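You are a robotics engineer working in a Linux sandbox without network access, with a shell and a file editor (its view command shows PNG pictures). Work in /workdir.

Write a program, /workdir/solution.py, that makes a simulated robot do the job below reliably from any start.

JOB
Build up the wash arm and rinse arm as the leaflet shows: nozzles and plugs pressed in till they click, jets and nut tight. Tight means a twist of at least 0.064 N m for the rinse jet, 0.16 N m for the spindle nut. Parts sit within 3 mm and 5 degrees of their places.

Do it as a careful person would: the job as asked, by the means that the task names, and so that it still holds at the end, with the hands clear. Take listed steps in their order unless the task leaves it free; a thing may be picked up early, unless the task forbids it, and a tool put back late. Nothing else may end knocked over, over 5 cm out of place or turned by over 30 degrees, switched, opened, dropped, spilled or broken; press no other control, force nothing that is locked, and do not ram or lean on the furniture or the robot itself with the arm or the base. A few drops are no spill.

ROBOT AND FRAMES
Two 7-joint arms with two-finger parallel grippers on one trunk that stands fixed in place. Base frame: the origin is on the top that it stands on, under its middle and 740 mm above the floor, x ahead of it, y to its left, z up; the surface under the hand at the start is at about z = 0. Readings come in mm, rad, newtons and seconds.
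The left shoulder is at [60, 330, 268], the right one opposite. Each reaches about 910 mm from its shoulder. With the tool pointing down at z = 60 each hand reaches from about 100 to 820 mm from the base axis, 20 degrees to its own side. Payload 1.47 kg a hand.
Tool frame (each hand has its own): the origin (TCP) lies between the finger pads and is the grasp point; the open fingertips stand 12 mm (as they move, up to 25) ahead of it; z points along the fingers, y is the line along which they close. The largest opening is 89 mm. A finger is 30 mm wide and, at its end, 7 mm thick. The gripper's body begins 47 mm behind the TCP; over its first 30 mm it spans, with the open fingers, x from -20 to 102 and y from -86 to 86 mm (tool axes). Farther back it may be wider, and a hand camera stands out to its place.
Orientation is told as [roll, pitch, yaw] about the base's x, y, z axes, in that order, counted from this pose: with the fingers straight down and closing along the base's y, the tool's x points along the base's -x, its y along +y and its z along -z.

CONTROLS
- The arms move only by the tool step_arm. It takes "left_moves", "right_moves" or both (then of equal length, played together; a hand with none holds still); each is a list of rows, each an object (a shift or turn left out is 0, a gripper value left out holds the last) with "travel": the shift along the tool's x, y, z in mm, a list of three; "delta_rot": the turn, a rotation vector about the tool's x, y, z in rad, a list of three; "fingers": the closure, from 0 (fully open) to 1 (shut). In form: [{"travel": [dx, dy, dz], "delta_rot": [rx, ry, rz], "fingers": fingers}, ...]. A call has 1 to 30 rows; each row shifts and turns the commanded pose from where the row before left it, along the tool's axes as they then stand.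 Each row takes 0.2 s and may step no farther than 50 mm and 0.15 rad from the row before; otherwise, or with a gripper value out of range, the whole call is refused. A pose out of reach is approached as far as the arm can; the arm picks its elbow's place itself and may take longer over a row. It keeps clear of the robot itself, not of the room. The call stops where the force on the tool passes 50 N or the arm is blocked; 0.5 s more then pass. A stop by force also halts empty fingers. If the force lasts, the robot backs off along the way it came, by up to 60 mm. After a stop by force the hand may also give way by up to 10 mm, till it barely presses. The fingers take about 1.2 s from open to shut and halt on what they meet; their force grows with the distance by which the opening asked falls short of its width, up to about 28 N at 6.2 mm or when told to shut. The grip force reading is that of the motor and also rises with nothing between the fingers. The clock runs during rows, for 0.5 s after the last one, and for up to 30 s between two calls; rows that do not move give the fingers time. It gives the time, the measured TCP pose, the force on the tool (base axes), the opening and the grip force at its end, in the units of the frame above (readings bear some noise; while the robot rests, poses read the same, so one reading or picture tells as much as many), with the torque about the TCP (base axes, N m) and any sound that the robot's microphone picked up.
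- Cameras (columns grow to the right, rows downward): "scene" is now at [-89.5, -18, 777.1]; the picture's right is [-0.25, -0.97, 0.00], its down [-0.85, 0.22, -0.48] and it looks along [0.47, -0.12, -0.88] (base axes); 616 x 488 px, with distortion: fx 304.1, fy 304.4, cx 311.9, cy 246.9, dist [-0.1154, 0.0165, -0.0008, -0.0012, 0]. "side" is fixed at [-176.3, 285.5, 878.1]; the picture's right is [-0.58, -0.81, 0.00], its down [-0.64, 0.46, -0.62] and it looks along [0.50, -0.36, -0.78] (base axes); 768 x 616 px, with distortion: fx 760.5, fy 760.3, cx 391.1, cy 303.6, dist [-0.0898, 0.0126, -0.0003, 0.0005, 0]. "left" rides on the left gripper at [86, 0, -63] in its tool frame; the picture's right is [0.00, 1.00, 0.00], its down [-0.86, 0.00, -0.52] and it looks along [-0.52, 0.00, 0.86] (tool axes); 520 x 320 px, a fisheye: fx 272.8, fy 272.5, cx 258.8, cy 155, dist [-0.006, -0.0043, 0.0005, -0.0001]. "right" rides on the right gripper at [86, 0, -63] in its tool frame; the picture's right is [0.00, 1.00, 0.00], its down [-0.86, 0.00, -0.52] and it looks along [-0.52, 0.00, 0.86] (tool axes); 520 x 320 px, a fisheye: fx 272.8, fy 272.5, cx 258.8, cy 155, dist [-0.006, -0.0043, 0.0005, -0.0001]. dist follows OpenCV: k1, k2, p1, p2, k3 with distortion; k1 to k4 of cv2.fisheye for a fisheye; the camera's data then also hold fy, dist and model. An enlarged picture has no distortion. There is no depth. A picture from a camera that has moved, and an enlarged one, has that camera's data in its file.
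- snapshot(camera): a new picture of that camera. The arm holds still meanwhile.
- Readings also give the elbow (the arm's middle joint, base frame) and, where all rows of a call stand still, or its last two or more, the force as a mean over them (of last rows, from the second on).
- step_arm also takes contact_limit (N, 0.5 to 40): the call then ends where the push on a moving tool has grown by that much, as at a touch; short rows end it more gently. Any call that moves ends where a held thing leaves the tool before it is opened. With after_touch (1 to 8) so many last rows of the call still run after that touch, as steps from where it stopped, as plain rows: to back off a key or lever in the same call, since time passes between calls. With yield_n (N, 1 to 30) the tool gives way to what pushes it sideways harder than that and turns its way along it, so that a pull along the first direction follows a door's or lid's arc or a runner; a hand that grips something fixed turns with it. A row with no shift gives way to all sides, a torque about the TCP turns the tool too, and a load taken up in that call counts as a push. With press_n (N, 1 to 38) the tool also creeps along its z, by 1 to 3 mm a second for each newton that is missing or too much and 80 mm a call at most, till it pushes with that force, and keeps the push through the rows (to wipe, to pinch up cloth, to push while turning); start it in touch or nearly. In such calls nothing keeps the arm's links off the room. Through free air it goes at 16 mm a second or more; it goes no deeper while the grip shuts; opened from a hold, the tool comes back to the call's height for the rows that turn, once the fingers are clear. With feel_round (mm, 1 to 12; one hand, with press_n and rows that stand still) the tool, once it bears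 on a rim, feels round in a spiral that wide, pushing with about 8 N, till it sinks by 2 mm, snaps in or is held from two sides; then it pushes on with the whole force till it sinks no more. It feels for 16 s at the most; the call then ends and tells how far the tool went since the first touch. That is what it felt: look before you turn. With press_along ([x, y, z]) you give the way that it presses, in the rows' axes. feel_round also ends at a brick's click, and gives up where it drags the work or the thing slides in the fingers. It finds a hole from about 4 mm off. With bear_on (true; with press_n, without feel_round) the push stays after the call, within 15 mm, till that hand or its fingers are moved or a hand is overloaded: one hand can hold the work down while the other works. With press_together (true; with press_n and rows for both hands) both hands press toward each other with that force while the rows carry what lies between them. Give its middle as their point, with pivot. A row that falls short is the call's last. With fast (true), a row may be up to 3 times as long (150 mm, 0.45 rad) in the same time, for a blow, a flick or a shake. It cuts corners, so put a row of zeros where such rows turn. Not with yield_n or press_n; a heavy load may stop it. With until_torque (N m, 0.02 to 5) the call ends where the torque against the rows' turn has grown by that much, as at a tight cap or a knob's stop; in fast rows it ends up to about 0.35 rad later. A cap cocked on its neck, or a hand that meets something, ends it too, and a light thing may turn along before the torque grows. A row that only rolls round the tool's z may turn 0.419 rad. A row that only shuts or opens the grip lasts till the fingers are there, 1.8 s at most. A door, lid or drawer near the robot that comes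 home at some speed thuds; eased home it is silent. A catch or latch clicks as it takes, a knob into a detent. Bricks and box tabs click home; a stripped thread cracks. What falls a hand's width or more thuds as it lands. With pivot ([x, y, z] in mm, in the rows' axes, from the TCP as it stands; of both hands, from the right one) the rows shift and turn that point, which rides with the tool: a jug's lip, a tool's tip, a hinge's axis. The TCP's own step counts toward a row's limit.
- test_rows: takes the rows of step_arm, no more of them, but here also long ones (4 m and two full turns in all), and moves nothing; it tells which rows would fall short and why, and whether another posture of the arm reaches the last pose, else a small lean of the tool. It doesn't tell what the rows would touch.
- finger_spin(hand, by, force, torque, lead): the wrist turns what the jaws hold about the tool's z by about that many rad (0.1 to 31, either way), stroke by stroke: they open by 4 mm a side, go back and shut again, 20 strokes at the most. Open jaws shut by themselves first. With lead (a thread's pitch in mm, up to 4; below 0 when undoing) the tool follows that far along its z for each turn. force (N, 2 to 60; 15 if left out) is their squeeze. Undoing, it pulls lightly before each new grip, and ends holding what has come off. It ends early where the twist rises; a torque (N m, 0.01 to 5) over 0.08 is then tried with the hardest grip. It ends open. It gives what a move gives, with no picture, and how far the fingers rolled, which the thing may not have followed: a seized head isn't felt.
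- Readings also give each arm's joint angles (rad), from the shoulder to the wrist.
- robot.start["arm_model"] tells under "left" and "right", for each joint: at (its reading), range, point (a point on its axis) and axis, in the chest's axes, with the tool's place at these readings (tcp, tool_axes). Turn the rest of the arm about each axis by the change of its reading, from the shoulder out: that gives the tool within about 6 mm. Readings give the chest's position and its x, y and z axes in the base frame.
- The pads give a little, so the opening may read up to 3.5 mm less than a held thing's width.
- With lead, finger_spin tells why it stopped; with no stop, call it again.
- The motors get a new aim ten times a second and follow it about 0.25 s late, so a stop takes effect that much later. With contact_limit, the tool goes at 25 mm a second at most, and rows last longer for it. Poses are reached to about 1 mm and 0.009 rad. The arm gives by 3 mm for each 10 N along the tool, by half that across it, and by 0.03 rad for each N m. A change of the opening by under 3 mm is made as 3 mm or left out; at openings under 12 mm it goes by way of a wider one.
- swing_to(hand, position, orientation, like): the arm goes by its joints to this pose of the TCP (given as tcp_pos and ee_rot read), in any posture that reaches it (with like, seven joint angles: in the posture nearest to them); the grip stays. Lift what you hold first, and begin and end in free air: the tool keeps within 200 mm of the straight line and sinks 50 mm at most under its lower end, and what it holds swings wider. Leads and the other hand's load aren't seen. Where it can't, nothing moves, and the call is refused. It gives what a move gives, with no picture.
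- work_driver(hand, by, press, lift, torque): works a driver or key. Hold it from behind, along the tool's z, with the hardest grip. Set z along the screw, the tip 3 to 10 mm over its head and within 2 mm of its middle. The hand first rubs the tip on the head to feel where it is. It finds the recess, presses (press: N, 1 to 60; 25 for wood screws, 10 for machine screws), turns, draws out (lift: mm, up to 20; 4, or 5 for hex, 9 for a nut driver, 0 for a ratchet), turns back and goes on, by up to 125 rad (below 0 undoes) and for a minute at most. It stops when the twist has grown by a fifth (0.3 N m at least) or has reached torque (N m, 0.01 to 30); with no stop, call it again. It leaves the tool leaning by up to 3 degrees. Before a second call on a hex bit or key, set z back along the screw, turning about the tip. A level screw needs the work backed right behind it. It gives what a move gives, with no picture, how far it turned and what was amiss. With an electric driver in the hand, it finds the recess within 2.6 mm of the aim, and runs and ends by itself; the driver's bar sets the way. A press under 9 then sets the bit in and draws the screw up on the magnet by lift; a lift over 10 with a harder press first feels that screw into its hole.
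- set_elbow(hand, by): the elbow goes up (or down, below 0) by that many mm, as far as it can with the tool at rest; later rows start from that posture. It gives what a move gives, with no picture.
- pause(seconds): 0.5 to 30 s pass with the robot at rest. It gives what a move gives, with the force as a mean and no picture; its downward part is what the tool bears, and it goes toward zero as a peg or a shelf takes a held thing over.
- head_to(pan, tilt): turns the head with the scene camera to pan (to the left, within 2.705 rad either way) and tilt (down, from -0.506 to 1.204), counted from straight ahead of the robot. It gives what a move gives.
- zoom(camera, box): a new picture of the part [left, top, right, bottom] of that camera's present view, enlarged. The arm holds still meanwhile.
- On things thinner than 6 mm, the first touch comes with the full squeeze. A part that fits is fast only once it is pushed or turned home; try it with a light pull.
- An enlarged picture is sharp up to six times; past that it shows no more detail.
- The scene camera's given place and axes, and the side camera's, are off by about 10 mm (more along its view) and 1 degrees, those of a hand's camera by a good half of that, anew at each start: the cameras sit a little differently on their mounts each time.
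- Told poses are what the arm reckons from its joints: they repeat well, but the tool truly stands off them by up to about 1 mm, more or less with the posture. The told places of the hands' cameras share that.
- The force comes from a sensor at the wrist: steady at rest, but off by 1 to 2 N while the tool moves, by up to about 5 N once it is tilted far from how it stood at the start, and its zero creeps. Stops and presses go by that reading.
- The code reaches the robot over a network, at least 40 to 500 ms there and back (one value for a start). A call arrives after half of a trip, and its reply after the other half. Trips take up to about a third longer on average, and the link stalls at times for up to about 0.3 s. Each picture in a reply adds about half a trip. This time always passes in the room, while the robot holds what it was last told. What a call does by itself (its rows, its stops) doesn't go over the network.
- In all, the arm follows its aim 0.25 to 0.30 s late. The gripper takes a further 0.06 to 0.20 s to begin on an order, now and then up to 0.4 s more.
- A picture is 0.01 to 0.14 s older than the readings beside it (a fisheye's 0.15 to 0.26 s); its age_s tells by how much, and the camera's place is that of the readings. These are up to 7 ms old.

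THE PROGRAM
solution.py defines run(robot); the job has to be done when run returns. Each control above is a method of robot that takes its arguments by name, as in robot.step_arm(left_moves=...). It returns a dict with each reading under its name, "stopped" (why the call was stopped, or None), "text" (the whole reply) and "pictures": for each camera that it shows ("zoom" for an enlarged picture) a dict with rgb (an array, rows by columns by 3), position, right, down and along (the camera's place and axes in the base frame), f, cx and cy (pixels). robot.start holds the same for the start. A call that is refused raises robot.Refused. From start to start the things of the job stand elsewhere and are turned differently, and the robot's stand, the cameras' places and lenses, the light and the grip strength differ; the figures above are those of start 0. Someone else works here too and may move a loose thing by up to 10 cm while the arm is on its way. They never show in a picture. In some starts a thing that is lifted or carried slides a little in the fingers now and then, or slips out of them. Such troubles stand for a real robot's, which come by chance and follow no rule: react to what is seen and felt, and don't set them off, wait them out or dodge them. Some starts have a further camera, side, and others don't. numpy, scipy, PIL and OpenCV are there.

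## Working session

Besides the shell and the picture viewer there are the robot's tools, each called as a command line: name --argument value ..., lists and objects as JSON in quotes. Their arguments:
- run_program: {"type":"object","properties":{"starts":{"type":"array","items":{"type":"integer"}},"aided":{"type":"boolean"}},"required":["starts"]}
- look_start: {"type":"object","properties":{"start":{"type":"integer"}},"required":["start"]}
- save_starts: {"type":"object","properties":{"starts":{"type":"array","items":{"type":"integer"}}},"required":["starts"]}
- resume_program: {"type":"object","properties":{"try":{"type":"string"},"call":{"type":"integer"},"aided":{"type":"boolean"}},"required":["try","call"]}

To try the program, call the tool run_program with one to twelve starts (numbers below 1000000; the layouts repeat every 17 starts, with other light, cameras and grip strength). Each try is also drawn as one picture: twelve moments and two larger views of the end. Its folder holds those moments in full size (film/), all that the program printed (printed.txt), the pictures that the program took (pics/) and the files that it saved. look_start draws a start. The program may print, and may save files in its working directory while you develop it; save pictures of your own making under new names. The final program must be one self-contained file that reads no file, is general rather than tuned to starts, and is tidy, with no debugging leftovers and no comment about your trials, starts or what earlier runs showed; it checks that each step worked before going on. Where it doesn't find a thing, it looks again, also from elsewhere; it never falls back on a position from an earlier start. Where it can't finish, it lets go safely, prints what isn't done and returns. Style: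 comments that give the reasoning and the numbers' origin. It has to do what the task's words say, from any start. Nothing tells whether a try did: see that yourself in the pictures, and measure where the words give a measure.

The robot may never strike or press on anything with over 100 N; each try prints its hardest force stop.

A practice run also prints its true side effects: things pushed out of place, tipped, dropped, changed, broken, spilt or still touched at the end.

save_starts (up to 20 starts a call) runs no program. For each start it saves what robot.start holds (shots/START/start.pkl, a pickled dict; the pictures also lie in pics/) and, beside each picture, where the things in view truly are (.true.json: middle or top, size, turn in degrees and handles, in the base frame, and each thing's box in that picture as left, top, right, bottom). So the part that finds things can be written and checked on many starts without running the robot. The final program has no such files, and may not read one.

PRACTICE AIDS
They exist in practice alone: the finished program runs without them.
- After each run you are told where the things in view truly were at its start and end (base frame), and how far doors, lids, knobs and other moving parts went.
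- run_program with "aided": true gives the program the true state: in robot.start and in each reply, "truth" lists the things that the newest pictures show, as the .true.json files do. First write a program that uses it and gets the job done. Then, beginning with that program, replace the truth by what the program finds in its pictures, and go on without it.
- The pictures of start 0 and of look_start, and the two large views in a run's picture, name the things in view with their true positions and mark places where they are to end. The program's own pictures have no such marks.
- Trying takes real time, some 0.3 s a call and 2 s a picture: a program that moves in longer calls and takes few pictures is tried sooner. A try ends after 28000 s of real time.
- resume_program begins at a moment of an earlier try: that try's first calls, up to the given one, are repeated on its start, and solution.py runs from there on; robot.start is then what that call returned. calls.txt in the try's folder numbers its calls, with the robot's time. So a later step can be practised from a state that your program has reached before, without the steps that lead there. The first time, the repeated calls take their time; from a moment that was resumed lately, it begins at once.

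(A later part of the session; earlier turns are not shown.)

```bash
cd /workdir && cat src/70_grasps.py
```

```text
# ---------------------------------------------------------------- planning grasps

# The tool's pitches at which a part is put down. Below -60 and above 34 degrees the hand's body meets the table.
PITCHES = (0, -15, 15, -30, 30, 34, -40, -48, -56, -60)
PAD_SPOTS = np.stack(np.meshgrid(np.arange(-14, 14.1, 0.5), [0], np.arange(-20, 4, 0.5)), -1).reshape(-1, 3)
PAD_GAP = 0.6       # between the pads' corners and the table, or a wall that a part lies against
WASH_ZONE, RINSE_ZONE = np.array([72, 245]), np.array([200, 80])        # where the fitted arms bar the way to the table
NEAREST_SPOT = 170      # nearer to the robot, its own arms hide the table from the head


class Way:
    """How a part is to be gripped and put down. The fingers take it by a `band`, or by its two ends where that is
    None. It is put down with the tool at `pitch` and its axis at `tilt` from upright. On its seat the pads end
    `pad_gap` above the band's lower edge; else the table is the limit."""

    def __init__(self, kind, band, pitch, tilt=0, pad_gap=None):
        self.pitch, self.tilt, self.by_ends = pitch, tilt, band is None
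        ends = kind.points[:, 2]
        x, z, half, self.width = band or (0, (ends.min() + ends.max()) / 2, 4.0, float(np.ptp(ends)))
        self.middle = np.array([x, 0.0, z])
        self.line = half * (UP if self.by_ends else self.axes(0)[2])        # of contact, in the tool frame
        self.room = half - pad_gap if pad_gap else rest_on(kind, about_y(np.radians(tilt)), [0, 0], 0)(self.middle)[2] - PAD_GAP
        self.cost = 0.01 * abs(pitch) + 0.5 * (band != kind.bands[0]) + abs(x) / 300
        self.rolls = (0, 1.7, 3.4) if pad_gap and kind in (JET, NUT) else (0,)     # a thread is begun with half a turn
        self.least = 0.38       # the share of the line that has to be on the pads

    def axes(self, spin):
        """The tool's axes in the part's frame."""
        return aim(spin, 0, self.tilt) if self.by_ends else aim(spin, self.pitch + self.tilt)

    def grasp(self, part, spin, opening, *limits):
        """The grasp that has the line of contact well inside the pads, or None where too little of it is on them.
        Each of the limits is a direction in the tool frame, and how far the pads may stand out that way from the line's middle."""
        tip = tip_depth(self.width)
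        spots = PAD_SPOTS + [0, 0, tip]
        for way, room in limits + ((-aim(0, self.pitch)[2], self.room),):
            reach = max(np.abs(way[:2]) @ [FINGER_HALF, gape / 2 + 7] + way[2] * tip_depth(gape) for gape in (self.width, opening))
            spots = spots[spots @ way >= reach - room]
        points = spots[:, None] + np.linspace(-1, 1, 9)[:, None] * self.line
        inside = np.minimum(FINGER_HALF - np.abs(points[..., 0]), tip - points[..., 2])
        covered = ramp(inside, 0, 3).mean(1)
        worth = covered + 0.02 * np.minimum(inside[:, 4], 9) - 0.002 * np.abs(spots[:, 0])
        if not len(spots) or covered[worth.argmax()] < self.least:
            return None
        axes = self.axes(spin)
        return Grasp(part, Pose(self.middle - axes @ spots[worth.argmax()], axes), self, opening, self.cost + 2 * (1.2 - worth.max()))


class WallWay(Way):
    """For a part that has rolled against a wall. The pads close along the wall, on the part's ends, and set it straight
    as they shut. With the hand leaning away from the wall, they reach only about half way over the ends."""

    def __init__(self, part, wall, tilt):
        along = unit(np.cross(UP, wall.outward(part.pose.p))) @ part.pose.R
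        self.skew = shortest_turn(UP, along * np.copysign(1, along[2]))
        super().__init__(part.kind, None, 0, tilt)
        self.width, self.least = round(2 * float(np.abs((part.kind.points - self.middle) @ along).max()), 1), 0.13

    def axes(self, spin):
        return self.skew @ super().axes(spin)


class Grasp:
    """`hold` is the tool's pose in the part's frame. The fingers come to it with an `opening`."""

    def __init__(self, part, hold, way, opening, cost, stroke=()):
        self.part, self.hold, self.way, self.opening, self.cost = part, hold, way, opening, cost
        self.width, self.axes, self.hand = way.width, hold.R, None      # the axes stay as planned if the part slides
        self.swing_to = None        # the heading that a fitted arm is to be given with this grasp
        self.stroke = stroke        # the shifts through which a loose part is to be dragged with it

    def tool(self):
        return self.part.pose * self.hold

    def arc(self, tool, step):
        """The poses through which the tool swings a fitted arm about the spindle, at most `step` rad apart."""
        swing = 0 if self.swing_to is None else wrap(self.swing_to - heading(self.part.pose.x))
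        count = int(np.ceil(abs(swing) / step)) * (abs(swing) > 0.012)
        return [tool.turned(about_z(a), self.part.pose.p) for a in np.linspace(0, swing, count + 1)[1:]]

    def course(self):
        """The poses that the tool goes through from just above the part."""
        return [self.approach(), self.tool(), *self.arc(self.tool(), 0.2), *(self.tool() + shift for shift in self.stroke)]

    def at(self, goal):
        """The poses that the tool takes up with the part in its goal."""
        return [goal * self.hold * Pose([0, 0, 0], about_z(roll)) for roll in self.way.rolls]

    def approach(self):
        """The pose from which the pads go down along the part's sides."""
        tool = self.tool()
        return tool + 22 * unit(UP - (UP @ tool.y) * tool.y)

    def load(self):
        balls = self.part.kind.balls
        return np.c_[self.hold.local(balls[:, :3]), balls[:, 3]]

    def has_room(self, tool, solids, tall):
        """Whether the hand, open or shut, clears the solids at a pose, and the tall ones on its way up from there."""
        skin = tool(hand_skin(self.opening))
        return (apart(skin, solids, 0.3) and apart(tool(hand_skin(self.width)), solids, 0.3)
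                and apart(skin + np.arange(12, 110, 12)[:, None, None] * UP, tall, 0.5))


class Planner:
    """Finds how a part can be taken and where it can be put down. Nothing moves."""

    def __init__(self, rig, scene):
        self.rig, self.scene = rig, scene
        self.comfort = np.inf       # the most that a posture may cost
        self.whim = 0.0             # chance is added to the costs when a step is tried again, so that it goes another way
        self.failed = []            # the hands and tool poses with which a part wasn't taken or put down after all

    def posture_cost(self, space, poses):
        if any(hand == space.hand and norm(old.p - pose.p) < 12 and norm(turn_of(old.R.T @ pose.R)) < 0.3
               for hand, old in self.failed for pose in poses):
            return np.inf
        cost = space.entry(poses, self.rig.joints(space.hand))[1]
        return cost + self.whim * self.rig.rng.random() if cost < self.comfort else np.inf

    def pinned(self, part, without):
        """Whether an arm lies on the part or hangs over it."""
        bars = [solid for bar in self.scene.loose + self.scene.built if bar.kind in ARMS and bar not in without
                and bar.heights()[1] > part.heights()[1] for solid in bar.solids()]
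        return not apart(part.skin(4) + np.arange(6, 130, 8)[:, None, None] * UP, bars, -2.5)

    def grasps(self, part, ways, without=()):
        """The grasps with which a part can be lifted."""
        return iter(()) if self.pinned(part, without) else self.holds(part, ways, without)

    def holds(self, part, ways, without=()):
        """The grasps that the things round a part leave room for, the most upright first."""
        wall = self.scene.wall_by(part)
        solids, tall = self.scene.obstacles(part, *without, wall_gap=0.2 if wall else 5.0), self.scene.tall(part, *without)
        level_spin = np.degrees(heading(part.pose.R.T @ np.cross(UP, part.pose.z))) + 90
        options = []
        for way in ways:
            step = 2.5 if isinstance(way, WallWay) else 15
            for k, spin in enumerate((0, 180) if part.kind in ARMS else level_spin + np.arange(0, 360, step)):
                tool = part.pose.R @ way.axes(spin)
                lean, roll = np.degrees([np.arccos(np.clip(-tool[2, 2], -1, 1)), np.arcsin(min(abs(tool[2, 1]), 1))])
                if lean < 67 and roll < 32:
                    options.append((0.01 * lean + 0.025 * roll + 0.05 * (k % 2), way, spin))
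        for cost, way, spin in sorted(options, key=lambda option: option[0] + option[1].cost):
            if grasp := self.fitting(part, way, spin, solids, tall, wall):
                grasp.cost += cost
                yield grasp

    def fitting(self, part, way, spin, solids, tall, wall):
        """The deepest grasp that there is room for; the last one tried leaves a finger on the mat's edge."""
        axes, middle = part.pose.R @ way.axes(spin), part.pose(way.middle)
        height = middle[2] - max(part.heights()[0], self.scene.floor(part.pose.p)) - PAD_GAP
        beside = [[(-wall.outward(middle) @ axes, wall.distance(middle) - clear)] for clear in (4, PAD_GAP)] if wall else [[]]
        for lift in (0, 2, 4, 6, MAT_TOP):
            for spare, limits in product((12, 6), beside):
                grasp = way.grasp(part, spin, way.width + spare, (-axes[2], height - lift), *limits)
                if (grasp and grasp.has_room(grasp.tool(), solids, tall) and apart(grasp.approach()(hand_skin(grasp.opening)), solids, 1)
                        and all(apart(grasp.hold(hand_skin(gape)), part.kind.core, 0.2) for gape in (way.width + 1, grasp.opening))):
                    grasp.cost += 0.06 * (12 - spare)
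                    return grasp
        return None

    def reachable(self, hand, grasps):
        """Those of the grasps that the arm can make, with a view of the part from above; the best of each dozen first."""
        while batch := list(islice(grasps, 12)):
            for grasp in batch:
                space = self.rig.space(hand, hand_balls(grasp.opening), alone=True)
                hover, target = space.above(grasp.approach()), grasp.tool()([0, 0, 20])
                grasp.hand = hand
                grasp.cost += 0.5 * self.posture_cost(space, [hover, *grasp.course()])
                grasp.cost += 2 * (not apart(np.linspace(target, hover(CAMERA_AT), 30), self.scene.tall(grasp.part), 8))
            yield from sorted((grasp for grasp in batch if grasp.cost < np.inf), key=lambda grasp: grasp.cost)

    def placings(self, grasp, goals, alone=True):
        """Those of a part's goal poses that the hand can put it in, the best first."""
        space = self.rig.space(grasp.hand, np.r_[hand_balls(grasp.width), grasp.load()], alone)
        solids, tall = self.scene.obstacles(grasp.part), self.scene.tall(grasp.part)
        if not alone:
            other = OTHER[grasp.hand]
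            solids += [s.moved(self.rig.pose(other)).grown(8) for s in finger_solids(self.rig.opening(other)) + BODY_SOLIDS]
        costs = [self.posture_cost(space, [space.above(goal * grasp.hold), *grasp.at(goal)])
                 if grasp.has_room(goal * grasp.hold, solids, tall) else np.inf for goal in goals]
        return [goals[i] for i in np.argsort(costs) if costs[i] < np.inf]

    def still_fits(self, grasp, goal):
        """Whether the hand can go straight on to within 3 mm of a goal, now that the part has slid in it."""
        tool, hand = goal * grasp.hold + 3 * UP, grasp.hand
        return (grasp.has_room(tool, self.scene.obstacles(grasp.part), self.scene.tall(grasp.part))
                and self.rig.space(hand).line(self.rig.joints(hand), [tool + 30 * UP, tool]) is not None)

    def ways_to(self, seat):
        """The ways of putting a part on its seat that the spindle and the other parts leave room for."""
        kind, ways = seat.kind, []
        solids, tall = self.scene.obstacles(seat.part, *self.scene.loose), self.scene.tall(seat.part, *self.scene.loose)
        for pitch in (0,) if seat.base.kind in ARMS or kind is NUT else PITCHES:
            way = Way(kind, kind.bands[0], pitch, pad_gap=seat.pad_gap)
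            grasp = way.grasp(None, 0, kind.width + 12)
            if grasp and any(grasp.has_room(goal * grasp.hold, solids, tall) for goal in seat.goals()):
                ways.append(way)
        return ways

    def ways_aside(self, part, upright):
        """A part that stands on its head is let go 20 degrees short of lying, and tips the rest of the way itself;
        that leaves room for a better grip. A jet would tip back from 24 degrees on, so it is given less."""
        kind, wall = part.kind, self.scene.wall_by(part)
        if upright:
            return [Way(kind, band, pitch) for band in kind.bands for pitch in PITCHES]
        if len(kind.bands) == 1 or kind in ARMS:
            return []
        along_wall = wall and abs(part.pose.z @ unit(np.cross(UP, wall.outward(part.pose.p)))) > np.cos(np.radians(28))
        lying = 90 if part.tilt() < 150 else 103 if kind is JET else 110
        return ([Way(kind, band, pitch, tilt) for band in kind.bands for pitch in PITCHES for tilt in (lying, -lying)]
                + [Way(kind, None, 0, tilt) for tilt in (90, -90)]
                + [WallWay(part, wall, tilt) for tilt in (90, -90) if along_wall])

    def to_seat(self, part, seat, without=()):
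        """A grasp with which the part can be put on its seat as it lies, or None."""
        ways = self.ways_to(seat)
        for hand in seat.hands(self.scene.hands_for(part.pose.p)):
            failed = []
            for grasp in self.reachable(hand, (g for g in self.grasps(part, ways, without) if g.way not in failed)):
                if grasp.way not in failed:
                    if self.placings(grasp, seat.goals()):
                        return grasp
                    failed.append(grasp.way)
        return None

    def spots(self, part, wish):
        """Free, level places for a part, near `wish` and outside the arms' zones, the best first, each with a heading."""
        scene, kind = self.scene, part.kind
        grid = np.stack(np.meshgrid(np.arange(-230, 161, 15), np.arange(-450, 451, 15), [0]), -1).reshape(-1, 3)
        places = scene.eyes.bench(grid)
        solids = [solid for solid in scene.obstacles(part) if solid not in scene.fixtures[-2:]]
        found = []
        for yaw in np.arange(6) * np.pi / 6 if kind in ARMS else [0]:
            balls = places[:, None] + kind.balls[:, :3] @ about_z(yaw).T
            floors = scene.floor(balls[:, :, None] + (kind.balls[0, 3] + 6) * np.array([toward(k * np.pi / 3) for k in range(6)]))
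            balls[..., 2] = floors.max((1, 2))[:, None] + 6
            room = gap(balls, solids).min(1) - kind.balls[0, 3]
            offset = np.abs(scene.manifold.pose.local(balls)[..., :2])
            barred = (offset < WASH_ZONE).all(-1) | (offset < RINSE_ZONE).all(-1) & (kind in (JET, TOP_WASHER, NUT))
            cost = norm(level(places - wish)) / 350 - np.minimum(room, 45) / 25 + 0.5 * (floors[:, 0, 0] != MAT_TOP)
            usable = (np.ptp(floors, axis=(1, 2)) == 0) & (floors[:, 0, 0] <= MAT_TOP) & (room > 10) & ~barred.any(1)
            usable &= (balls[..., 0] > NEAREST_SPOT).all(1)
            found += [(cost[i], places[i] + floors[i, 0, 0] * UP, yaw) for i in np.flatnonzero(usable & (norm(level(places - part.pose.p)) > 40))]
        kept = []
        for _, place, yaw in sorted(found, key=lambda entry: entry[0]):
            if all(norm(place - other) > 45 for other, _ in kept):
                kept.append((place, yaw))
                yield kept[-1]

    def put_aside(self, grasp, wish, useful):
        """A pose at a free spot that the hand can put the part in and that is `useful`, or None."""
        kind, way = grasp.part.kind, grasp.way
        for place, along in islice(self.spots(grasp.part, wish), 10):
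            yaws = np.degrees(along) + np.array([0, 180]) if kind in ARMS else range(0, 360, 30)
            goals = [rest_on(kind, aim(yaw, way.pitch) @ grasp.axes.T, place, place[2]) for yaw in yaws]
            for goal in self.placings(grasp, goals)[:4 if way.tilt else 1]:
                if useful(Part(kind, goal, close=True)):
                    return goal
        return None

    def to_spot(self, part, upright, wish, useful, without=()):
        """A grasp and a goal pose that bring the part to a free spot, upright or on its side; or None."""
        for hand in self.scene.hands_for(part.pose.p):
            failed = []
            for grasp in self.reachable(hand, (g for g in self.grasps(part, self.ways_aside(part, upright), without) if g.way not in failed)):
                if grasp.way not in failed:
                    if goal := self.put_aside(grasp, wish, useful):
                        return grasp, goal
                    failed.append(grasp.way)
                if len(failed) == 3:
                    break
        return None

    def can_take(self, part, ways, hands, *without):
        return any(next(self.reachable(hand, islice(self.grasps(part, ways, without), 12)), None) for hand in hands)

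    def better_place(self, part, wish, useful, without=()):
        """The next move toward having the part upright at a `useful` spot. Where it can't be stood up from where
        it lies, or only with the arm twisted up, it is first laid down where it can."""
        def can_stand(laid):
            axes = shortest_turn(laid.pose.z, level(laid.pose.z)) @ laid.pose.R
            laid.pose = rest_on(laid.kind, axes, laid.pose.p, laid.heights()[0])
            return self.can_take(laid, self.ways_aside(laid, True), self.scene.hands_for(laid.pose.p), part)

        for self.comfort in (4.0, np.inf):
            if plan := self.to_spot(part, True, wish, useful, without) or self.to_spot(part, False, part.pose.p, can_stand, without):
                break
        self.comfort = np.inf
        return plan

    def strokes(self, part):
        """Level shifts that take a part to a roomier place and run it into nothing, the best first. An arm rides over
        what is lower than the manifold's boss; its hub needs room for the whole hand."""
        arm, skin, middle = part.kind in ARMS, part.skin(8), part.pose.p
        solids = [solid for solid in self.scene.obstacles(part, *self.scene.loose * arm, wall_gap=0)
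                  if solid.top() > (36 if arm else part.heights()[0] + 4)]
        shifts = np.array([length * toward(heading(part.pose.x) + k * np.pi / 8) for k in range(16)
                           for length in ((60, 110, 170) if arm else (35,))])
        free = gap(skin + (shifts[:, None] * np.arange(1, 9)[:, None] / 8)[:, :, None], solids).min((1, 2))
        usable = (free > min(gap(skin, solids).min(), 4) - 1) & ((middle + shifts)[:, 0] > min(middle[0], NEAREST_SPOT))
        gain = np.diff(np.minimum(gap(middle + np.array([0 * shifts, shifts]), solids), 130 if arm else 40), axis=0)[0]
        worth = gain - 0.2 * norm(shifts) - 0.3 * arm * np.abs(shifts @ part.pose.y) + 15 * self.whim * self.rig.rng.random(len(shifts))
        return [shifts[i] for i in np.argsort(-worth) if usable[i]]

    def pulls(self, part, strokes):
        """Grasps on a loose arm's bar that draw it along, the gripped end ahead and raised over what lies in its way."""
        kind, rise = part.kind, UP * (3 if self.pinned(part, ()) else 25)
        ways = [Way(kind, kind.band_at(side * reach), pitch) for reach in np.arange(48, kind.radius - 10, 30)
                for side in (1, -1) for pitch in (0, -30, 30)]
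        holds = list(self.holds(part, ways))
        for stroke, hold in product(strokes, holds):
            if (hold.tool().p - part.pose.p) @ unit(stroke) > -15:
                yield Grasp(part, hold.hold, hold.way, hold.opening, hold.cost, [rise, rise + stroke])

    def shoves(self, part, strokes):
        """Poses of the shut fingers, 3 mm behind a small part and at least 4 mm below its top, from which they push it along."""
        (low, high), body = part.heights(), np.concatenate(part.bodies())
        for stroke, pitch, spin, z in product(strokes, (0, -30, 30, -50), (90, 270, 0, 180), np.arange(low + 2, high - 4, 2)):
            ahead, axes = unit(stroke), aim(np.degrees(heading(stroke)) + spin, pitch)
            skin = hand_skin(0) @ axes.T
            ends = skin[skin[:, 2] < skin[:, 2].min() + high - z]
            middle = part.pose(part.kind.bulk * UP)
            back = (ends - ends.mean(0)) @ ahead, (middle - body) @ ahead
            place = level(middle - ends.mean(0)) - (back[0].max() + back[1].max() + 3) * ahead + (z - skin[:, 2].min()) * UP
            yield Grasp(part, part.pose.inverse() * Pose(place, axes), Way(part.kind, Band(0, 0, 0, 0), pitch), 0,
                        0.01 * abs(pitch) + 0.05 * (z - low), [stroke + 3 * ahead])

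    def to_open(self, part):
        """A grasp that drags a part out of a place where it can't be picked up, or None."""
        solids, tall = self.scene.obstacles(part), self.scene.tall(part)

        def has_room(grasp):
            shifts = np.linspace(grasp.stroke[-2] if grasp.opening else 0 * UP, grasp.stroke[-1], 6)
            return all(grasp.has_room(grasp.tool() + shift, solids, tall) for shift in shifts)

        strokes = self.strokes(part)
        for hand in self.scene.hands_for(part.pose.p):
            grasps = filter(has_room, (self.pulls if part.kind in ARMS else self.shoves)(part, strokes))
            if grasp := next(self.reachable(hand, islice(grasps, 120)), None):
                return grasp
        return None

    def on_bar(self, hand, bar, reach, axes):
        """The best grasp with which a fitted arm can be swung into line with some axes, or None. It is `reach` along
        the arm from the spindle, with the pads 14 mm down its sides."""
        kind = bar.kind
        band = kind.band_at(reach, 7)
        solids, tall = self.scene.obstacles(bar), self.scene.tall(bar, *bar.carried)
        grasps = []
        for spin in (0, 180):
            for pitch in (0, -20, 20):
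                grasp = Way(kind, band, pitch, pad_gap=0.1).grasp(bar, spin, band.width + 20)
                grasp.swing_to = heading(axes[:, 0])
                # Its camera, which stands far out, is best turned away from the other hand.
                grasp.cost += 0.8 * (grasp.hold.x[0] * reach < 0)
                if grasp.has_room(grasp.tool(), solids, tall):
                    grasps.append(grasp)
        return next(self.reachable(hand, iter(grasps)), None)
```

```bash
cd /workdir && cat src/75_handling.py
```

```text
# ---------------------------------------------------------------- handling

SPINDLE_TOP, SHOULDER_TOP = 146.4, 132.4        # the spindle is 8 mm thick between these heights, and 12 mm below
PITCH_OF_THREAD = 1.25                          # M8


class Hands:
    """Takes, carries and fits parts, and checks each of these steps."""

    def __init__(self, rig, eyes, scene, planner):
        self.rig, self.eyes, self.scene, self.planner = rig, eyes, scene, planner
        self.grip = dict.fromkeys(HANDS)        # the grasp that each hand has shut on
        self.zero = dict.fromkeys(HANDS)        # what its force sensor read when it last stood free at its present tilt
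        self.level_at = 0.0                     # the height at which the hand that holds a fitted arm keeps it level

    def confirm(self, hand, part, firmness, target=None, least=0.45):
        """Looks at a part from where the hand is, and gives its pose."""
        picture = self.eyes.shoot(hand, part.pose.p if target is None else target, min(part.kind.radius, 60) + 16)
        pose, share = self.scene.refit([picture], part, firmness)
        if share < least:
            part.close = False
            raise Trouble(f"the {part.kind.name} isn't where it should be")
        return pose

    def take(self, grasp):
        """Shuts a hand on a part, after a last look from just above it."""
        rig, hand, part = self.rig, grasp.hand, grasp.part
        print('take', hand, part, 'lean', np.degrees(angle_between(grasp.tool().z, -UP)).round(), (grasp.way.pitch, round(grasp.way.tilt), grasp.width), 'spot', grasp.hold.local(grasp.way.middle), grasp.opening, round(grasp.cost, 2))  #DEV
        self.planner.failed.append((hand, grasp.tool()))        # until it has worked
        rig.fingers(hand, grasp.opening)
        rig.go(hand, rig.space(hand).above(grasp.approach()), *grasp.course())
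        if part in self.scene.bars():   # on the spindle it lies level but may have swung; the two arms' reckonings differ a little
            firmness = upright(0.8, 0.05)
        else:                           # one picture can't tell height from distance, so the height is kept
            firmness = stiffness([2, 2, 0.05], [0.005, 0.005, 0.05])
        part.move(self.confirm(hand, part, firmness, grasp.tool()([0, 0, 20])))
        self.zero[hand] = rig.force(hand)

        tool, approach = grasp.tool(), grasp.approach()
        down = unit(tool.p - approach.p)
        # The arm's reckoning may be 1 mm off; where the pads have to go right down to the table, they feel for it.
        to_table = not apart(tool(hand_skin(grasp.opening)), self.scene.fixtures, PAD_GAP + 0.8)
        touched = rig.move(hand, [approach], 5, contact_limit=8)
        if not touched:
            rig.settle(hand, approach)
            touched = rig.feel(hand, down, 22 + 2.5 * to_table, [22], step=2)
        short = (tool.p - rig.pose(hand).p) @ down
        if touched and short > 2:
            part.close = False
            raise Trouble(f"the fingers met something beside the {part.kind.name}")
        if norm(tool.p - rig.pose(hand).p) > 5:
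            raise Trouble(f"the {hand} arm falls short of the {part.kind.name}")
        rig.settle(hand, tool + down * -(short + 0.5) * touched)
        print('  touched', touched, to_table, round(short, 2), rig.pose(hand).p - tool.p)  #DEV
        self.grip[hand] = grasp
        # Rubber goes oval in a full grip, and the seal has to stay round to pass over its boss.
        rig.fingers(hand, grasp.width - 5 if part.kind is SEAL else 0)
        rig.rest(hand, 1)
        print('  grip', rig.opening(hand), grasp.width, rig.state[hand + '_gripper_force'], rig.force(hand))  #DEV
        if not -7 < rig.opening(hand) - grasp.width < 2:
            part.close = False
            raise Trouble(f"the fingers didn't shut on the {part.kind.name}")
        self.planner.failed.pop()

    def back_out(self, hand):
        across = self.rig.pose(hand).y
        self.rig.shift(hand, unit(UP - (UP @ across) * across) * 20, 5)
        self.rig.rise(hand)

    def let_go(self, hand):
        grasp, self.grip[hand], self.rig.load[hand] = self.grip[hand], None, NO_BALLS
        self.rig.fingers(hand, grasp.opening)
        self.back_out(hand)

    def pick(self, grasp):
        rig, hand, part = self.rig, grasp.hand, grasp.part
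        rig.park(OTHER[hand])
        self.take(grasp)
        self.scene.loose.remove(part)
        skin = part.skin(4)
        for other in self.scene.loose:      # what leaned on it will now lie differently
            other.close &= apart(skin, other.solids(), 1.5)
        rig.load[hand], rig.heard = grasp.load(), ""
        rig.shift(hand, UP * 14, 3)
        rig.rise(hand)

    def held(self, grasp):
        """The part where the hand now holds it."""
        return Part(grasp.part.kind, self.rig.pose(grasp.hand) * grasp.hold.inverse(), close=True)

    def carry(self, grasp, goal, aside=0.0):
        """Brings a part over its goal. There, or shifted `aside`, it is looked at, as it may have slid or turned
        between the pads. Gives the picture."""
        rig, hand, kind = self.rig, grasp.hand, grasp.part.kind
        hover = rig.space(hand).above(goal * grasp.hold)
        rig.go(hand, hover + aside, hover, *grasp.at(goal), step=25 if kind in ARMS else 45)
        if rig.opening(hand) < grasp.width - 7 or kind is SEAL and "thud" in rig.heard:     # the fingers don't shut after the seal
            raise Dropped(f"the {kind.name} has left the fingers")
        tool, start = rig.pose(hand), self.held(grasp).pose
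        picture = self.eyes.shoot(hand, start.p - 12 * UP - aside / 2, min(kind.radius, 50) + 32)
        views, self.zero[hand] = [(picture, picture.hidden)], rig.force(hand)
        pose, share, _ = fit(views, kind.features, start, stiffness([0.7, 0.2, 0.7], [0.003, 0.03, 0.003], tool.R), (3, 2, 1.2, 0.8))
        print('  in hand', (pose.p - start.p) @ tool.R, np.degrees(turn_of(pose.R @ start.R.T)) @ tool.R, round(share, 2), 'w', rig.opening(hand), 'pic', picture.index)  #DEV
        LOG[picture.index]['held'] = (kind.name, start.p, start.R)  #DEV
        if share < (0.5 if kind is SEAL else 0.75):     # the squeezed seal never fits well
            firmness = stiffness([3, 0.2, 3], [0.003, 0.15, 0.003], tool.R)
            fits = [fit(views, kind.features, start.turned(turn(tool.y * angle), start.p) + -drop * UP, firmness, (4, 3, 2, 1.2, 0.8))
                    for angle in (0, -0.2, 0.2) for drop in np.arange(-3, 2 * kind.band + 4, 3)]
            slid = max(fits, key=lambda entry: entry[1])
            print('  slid?', (slid[0].p - start.p) @ tool.R, np.degrees(turn_of(slid[0].R @ start.R.T)) @ tool.R, round(slid[1], 2))  #DEV
            if slid[1] > share + 0.15:
                pose, share, _ = slid
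        if share > 0.55 and (norm(pose.p - start.p) > (3.5 if kind is SEAL else 1.8) or norm(turn_of(pose.R @ start.R.T)) > 0.035):
            grasp.hold = pose.inverse() * tool
            rig.load[hand] = grasp.load()
            if not self.planner.still_fits(grasp, goal):
                raise Trouble(f"the {kind.name} has slid in the fingers")
        return picture

    def height(self, grasp, goal):
        return self.rig.pose(grasp.hand).p[2] - (goal * grasp.hold).p[2]

    def lower(self, grasp, goal, to, wary=(), limit=3.0):
        """Lowers a part till it is `to` mm above its goal, or touches. Gives whether it touched."""
        height = self.height(grasp, goal)
        touched = height > to + 0.5 and self.rig.feel(grasp.hand, -UP, height - to, [height - at for at in wary], limit=limit)
        print('  lower', round(height, 1), '->', round(to, 1), touched, self.rig.pose(grasp.hand).p - (goal * grasp.hold).p, self.push(grasp.hand))  #DEV
        return touched

    def come_over(self, grasp, goal, height):
        """Lowers a part to some height straight above its goal. Gives whether it touched on the way."""
        def aim_down():
            self.rig.settle(grasp.hand, goal * grasp.hold + self.height(grasp, goal) * UP)

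        aim_down()
        if self.lower(grasp, goal, height):
            return True
        aim_down()
        return False

    def put_down(self, grasp, goal):
        part = grasp.part
        print('put down at', goal.p)  #DEV
        self.carry(grasp, goal)
        touched = self.come_over(grasp, goal, 8) or self.lower(grasp, goal, -6, [3, -3])
        if not touched and self.height(grasp, goal) > 5:
            self.planner.failed.append((grasp.hand, goal * grasp.hold))
            raise Trouble(f"the {grasp.hand} arm falls short of the table")
        part.pose, part.close = goal, not grasp.way.tilt        # one that lies may roll
        self.scene.loose.append(part)
        self.let_go(grasp.hand)
        if part.close:
            part.pose = self.confirm(grasp.hand, part, stiffness([2, 2, 0.05], [0.005, 0.005, 0.1]))

    def relocate(self, grasp, goal):
        self.pick(grasp)
        self.put_down(grasp, goal)

    def drag(self, grasp):
        """Moves a loose part along the grasp's stroke, or till it snags, and leaves it there."""
        rig, hand = self.rig, grasp.hand
        rig.park(OTHER[hand])
        self.take(grasp)
        grasp.part.close, start = False, rig.pose(hand)
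        snagged = rig.move(hand, [start + shift for shift in grasp.stroke], 4, contact_limit=12)
        print('  dragged', grasp.stroke, snagged, rig.pose(hand).p - start.p)  #DEV
        if snagged:
            self.planner.failed.append((hand, grasp.tool()))
        if grasp.opening:
            rig.feel(hand, -UP, rig.pose(hand).p[2], step=3, limit=5)
        self.let_go(hand)

    def steady(self, hand, bar, reach, axes):
        """Holds a fitted arm by one end, as it would see-saw under 2 N, and swings it into line with some axes."""
        grasp = self.planner.on_bar(hand, bar, reach, axes)
        if not grasp:
            raise NoWay(f"the {hand} hand can't hold the {bar.kind.name}")
        self.take(grasp)
        print('  swivel', np.degrees(wrap(grasp.swing_to - heading(bar.pose.x))))  #DEV
        if self.rig.move(hand, grasp.arc(self.rig.pose(hand), 0.04), 14, contact_limit=15):
            raise Trouble(f"the {bar.kind.name} doesn't turn freely")
        bar.move(Pose([*self.scene.manifold.pose.p[:2], bar.pose.p[2]], axes))
        self.scene.update_work()
        self.level_at = self.rig.pose(hand).p[2]

    def push(self, hand):
        return self.rig.force(hand) - self.zero[hand]

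    def bear(self, hand, force):
        """Sets the push on a held part to so many newtons, straight down, so that a chamfer can lead it sideways.
        A hand that holds the arm's far end takes up its share of the lever, and keeps the arm level."""
        rig, holder = self.rig, OTHER[hand]
        change = force * UP - self.push(hand)
        changes = {hand: (change, 0)}
        if self.grip[holder]:       # the arm tips about its washer's edge; a part that slides builds up 0.7 of the force
            near, far = (abs(self.grip[holder].part.pose.local(rig.pose(h).p)[0]) for h in (hand, holder))
            lever = 0.7 * (near - 20) / (far + 20)
            changes[holder] = lever * change[2] * UP - level(self.push(holder)), (self.level_at - rig.pose(holder).p[2]) * UP
        rig.nudge(changes)
        print('   bear', round(force, 1), rig.pose(hand).p, self.push(hand), *([round(rig.pose(holder).p[2] - self.level_at, 1), self.push(holder)] if self.grip[holder] else []))  #DEV

    def ease(self, hand, most, done=lambda: False):
        """Pushes harder by 4 N a step, up to `most`, till it is `done`. Gives whether it came to that."""
        at_most = 0
        for _ in range(30):
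            push = self.push(hand)[2]
            at_most += push > most - 2
            if done() or at_most == 3:
                break
            self.bear(hand, min(max(push, 0) + 4, most))
        return done()

    def relax(self, hand):
        for _ in range(4):
            if norm(self.push(hand)) < 2.5 and not (self.grip[OTHER[hand]] and abs(self.push(OTHER[hand])[2]) > 3):
                break
            self.bear(hand, 0)

    def is_fast(self, hand):
        """Tries a held part with a light pull. Lifting the rinse arm by it takes only a good newton."""
        self.relax(hand)
        self.rig.nudge({hand: (np.zeros(3), 4 * UP)})
        fast = self.push(hand)[2] < -1
        print('   pull', self.push(hand), fast)  #DEV
        self.rig.nudge({hand: (np.zeros(3), -4 * UP)})
        return fast

    def work_down(self, grasp, goal, to, wary=()):
        """Lowers a part on the spindle till it is `to` mm above its seat, and eases it past the edges that it catches on.
        The most is asked of the bush: its chamfer may have to push the wash arm's hub aside, which takes about 10 N."""
        for _ in range(25):
            if not self.lower(grasp, goal, to, wary, limit=4.5):        # rubbing along the spindle reads up to 4 N
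                return
            past = max(self.height(grasp, goal) - 3, to + 0.5)
            freed = self.ease(grasp.hand, 20 if grasp.part.kind is BUSH else 10, lambda: self.height(grasp, goal) < past)
            self.relax(grasp.hand)
            if not freed:
                break
        raise Trouble(f"the {grasp.part.kind.name} doesn't go down the spindle")

    def centre(self, grasp, thickness):
        """Touches the spindle with a part's bore from four sides, and goes to the middle of that."""
        rig, hand, kind = self.rig, grasp.hand, grasp.part.kind
        middle, play = rig.pose(hand), kind.bore - thickness
        across = unit(level(middle.y))
        for way in (across, np.cross(UP, across)):
            for limit in (2.0, 3.5):        # the force reads 1 to 2 N off in motion, so a touch that comes early is false
                ends = []
                for side in (1, -1):
                    if not rig.feel(hand, side * way, play + 7, step=1, limit=limit):
                        raise Trouble(f"the {kind.name} isn't round the spindle")
                    ends.append((rig.pose(hand).p - middle.p) @ way)
                print('  centre', np.round(ends, 2))  #DEV
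                if ends[0] - ends[1] > 0.72 * play:
                    break
            middle = middle + np.mean(ends) * way
            rig.settle(hand, middle)

    def thread(self, grasp, goal):
        """Lowers a part over the spindle on to its seat. Where it ends up it has a millimetre of play or less, finer
        than the cameras tell; so it is first centred by touch, at a height where it has more."""
        kind = grasp.part.kind
        top, shoulder = np.array([SPINDLE_TOP, SHOULDER_TOP]) + kind.middle - goal.p[2]
        height, thickness, steps = {SEAL: (20, 12, [9]), WASH_ARM: (6, 12, []), BUSH: (top - 7, 8, [shoulder, 20])
                                    }.get(kind, (top - 7, 8, [shoulder]))
        if self.height(grasp, goal) < height:       # it was taken where it had stuck
            self.rig.shift(grasp.hand, (height - self.height(grasp, goal)) * UP, 4)
        self.come_over(grasp, goal, top + 6)
        self.work_down(grasp, goal, height, [top])
        self.centre(grasp, thickness)
        self.scene.manifold.blend(Pose(level(self.held(grasp).pose.p), self.scene.manifold.pose.R))
        self.work_down(grasp, goal, 4.5, steps)
        self.lower(grasp, goal, -5, [3, -3])

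    def enter(self, grasp, goal, rim, inside, force):
        """Leads a part's stem into its hole. At `rim` above the seat it would stand beside it, at `inside` it is in."""
        def height():
            return self.height(grasp, goal)

        if not self.come_over(grasp, goal, rim + 5):
            self.lower(grasp, goal, 0, [rim, inside])
        self.ease(grasp.hand, force, lambda: height() < inside - 2)
        if height() > (rim + inside) / 2:
            self.find_hole(grasp.hand)
            self.bear(grasp.hand, force)
            print('   after', (self.rig.pose(grasp.hand).p - (goal * grasp.hold).p), self.push(grasp.hand))  #DEV

    def find_hole(self, hand):
        self.relax(hand)
        self.rig.rest(hand, press_n=8, feel_round=4)
        print('  feel_round', [l for l in self.rig.state['text'].splitlines() if not l.startswith(('left_', 'right_', 'chest', 'head pan', 'time_s')) and 'joints allow' not in l])  #DEV

    def press_in(self, grasp, goal):
        """Presses a nozzle or plug into the wash arm till it clicks. Its stem is 10 mm long."""
        rig, hand = self.rig, grasp.hand

        def clicked():
            return "snap" in rig.heard

        rig.heard = ""
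        self.enter(grasp, goal, 10, 6.5, 10)
        self.ease(hand, 42, lambda: clicked() or self.height(grasp, goal) < -2.5)
        self.relax(hand)
        if not clicked() and self.height(grasp, goal) < 7:      # the pads slip at about 25 N, so the shut fingertips go on
            rig.fingers(hand, grasp.opening)
            rig.shift(hand, 30 * UP, 5)
            rig.fingers(hand, 0)
            if rig.feel(hand, -UP, 24, step=1.5):
                self.ease(hand, 42, clicked)
                self.relax(hand)
        if not clicked():
            raise Trouble(f"the {grasp.part.kind.name} didn't click")

    def screw_in(self, grasp, goal, rim, thread, torque):
        """Sets a jet or the nut on its thread, which begins `thread` mm above its seat, and turns it tight. It first
        gets half a turn under a light push, so that it stands by itself when finger_spin opens the jaws."""
        rig, hand, kind = self.rig, grasp.hand, grasp.part.kind
        self.enter(grasp, goal, rim, thread + 0.5, 5)
        # All of the thread, and what is left of it where the part was begun before; in radians.
        whole, left = 2 * np.pi / PITCH_OF_THREAD * np.array([thread, min(self.height(grasp, goal), thread)])
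        rows = rig.roll_room(hand, np.pi)
        rig.play(hand, rows + [STILL] * 2, until_torque=torque)
        print('   rolled', len(rows), rig.pose(hand).p, self.push(hand), rig.joints(hand))  #DEV
        if not self.is_fast(hand):
            raise Trouble(f"the {kind.name} didn't catch its thread")
        turned = len(rows) * ROLL_STEP
        while turned < whole + 6 * np.pi:
            reply = rig.call("finger_spin", hand=hand, by=24, force=15, torque=torque, lead=PITCH_OF_THREAD)
            turned += reply["fingers rolled"]
            print('   spin', reply["fingers rolled"], reply.get('strokes'), (rig.pose(hand).p - (goal * grasp.hold).p), 'of', left, turned)  #DEV
            if reply["stopped"]:
                break
        if "rose to the torque" not in (reply["stopped"] or ""):
            raise Trouble(f"the {kind.name} didn't come tight")
        if turned < left - 2 * np.pi:
            rig.call("finger_spin", hand=hand, by=-min(whole + 2 * np.pi, 31), force=30, lead=-PITCH_OF_THREAD)
            raise Trouble(f"the {kind.name} came tight too early")
```

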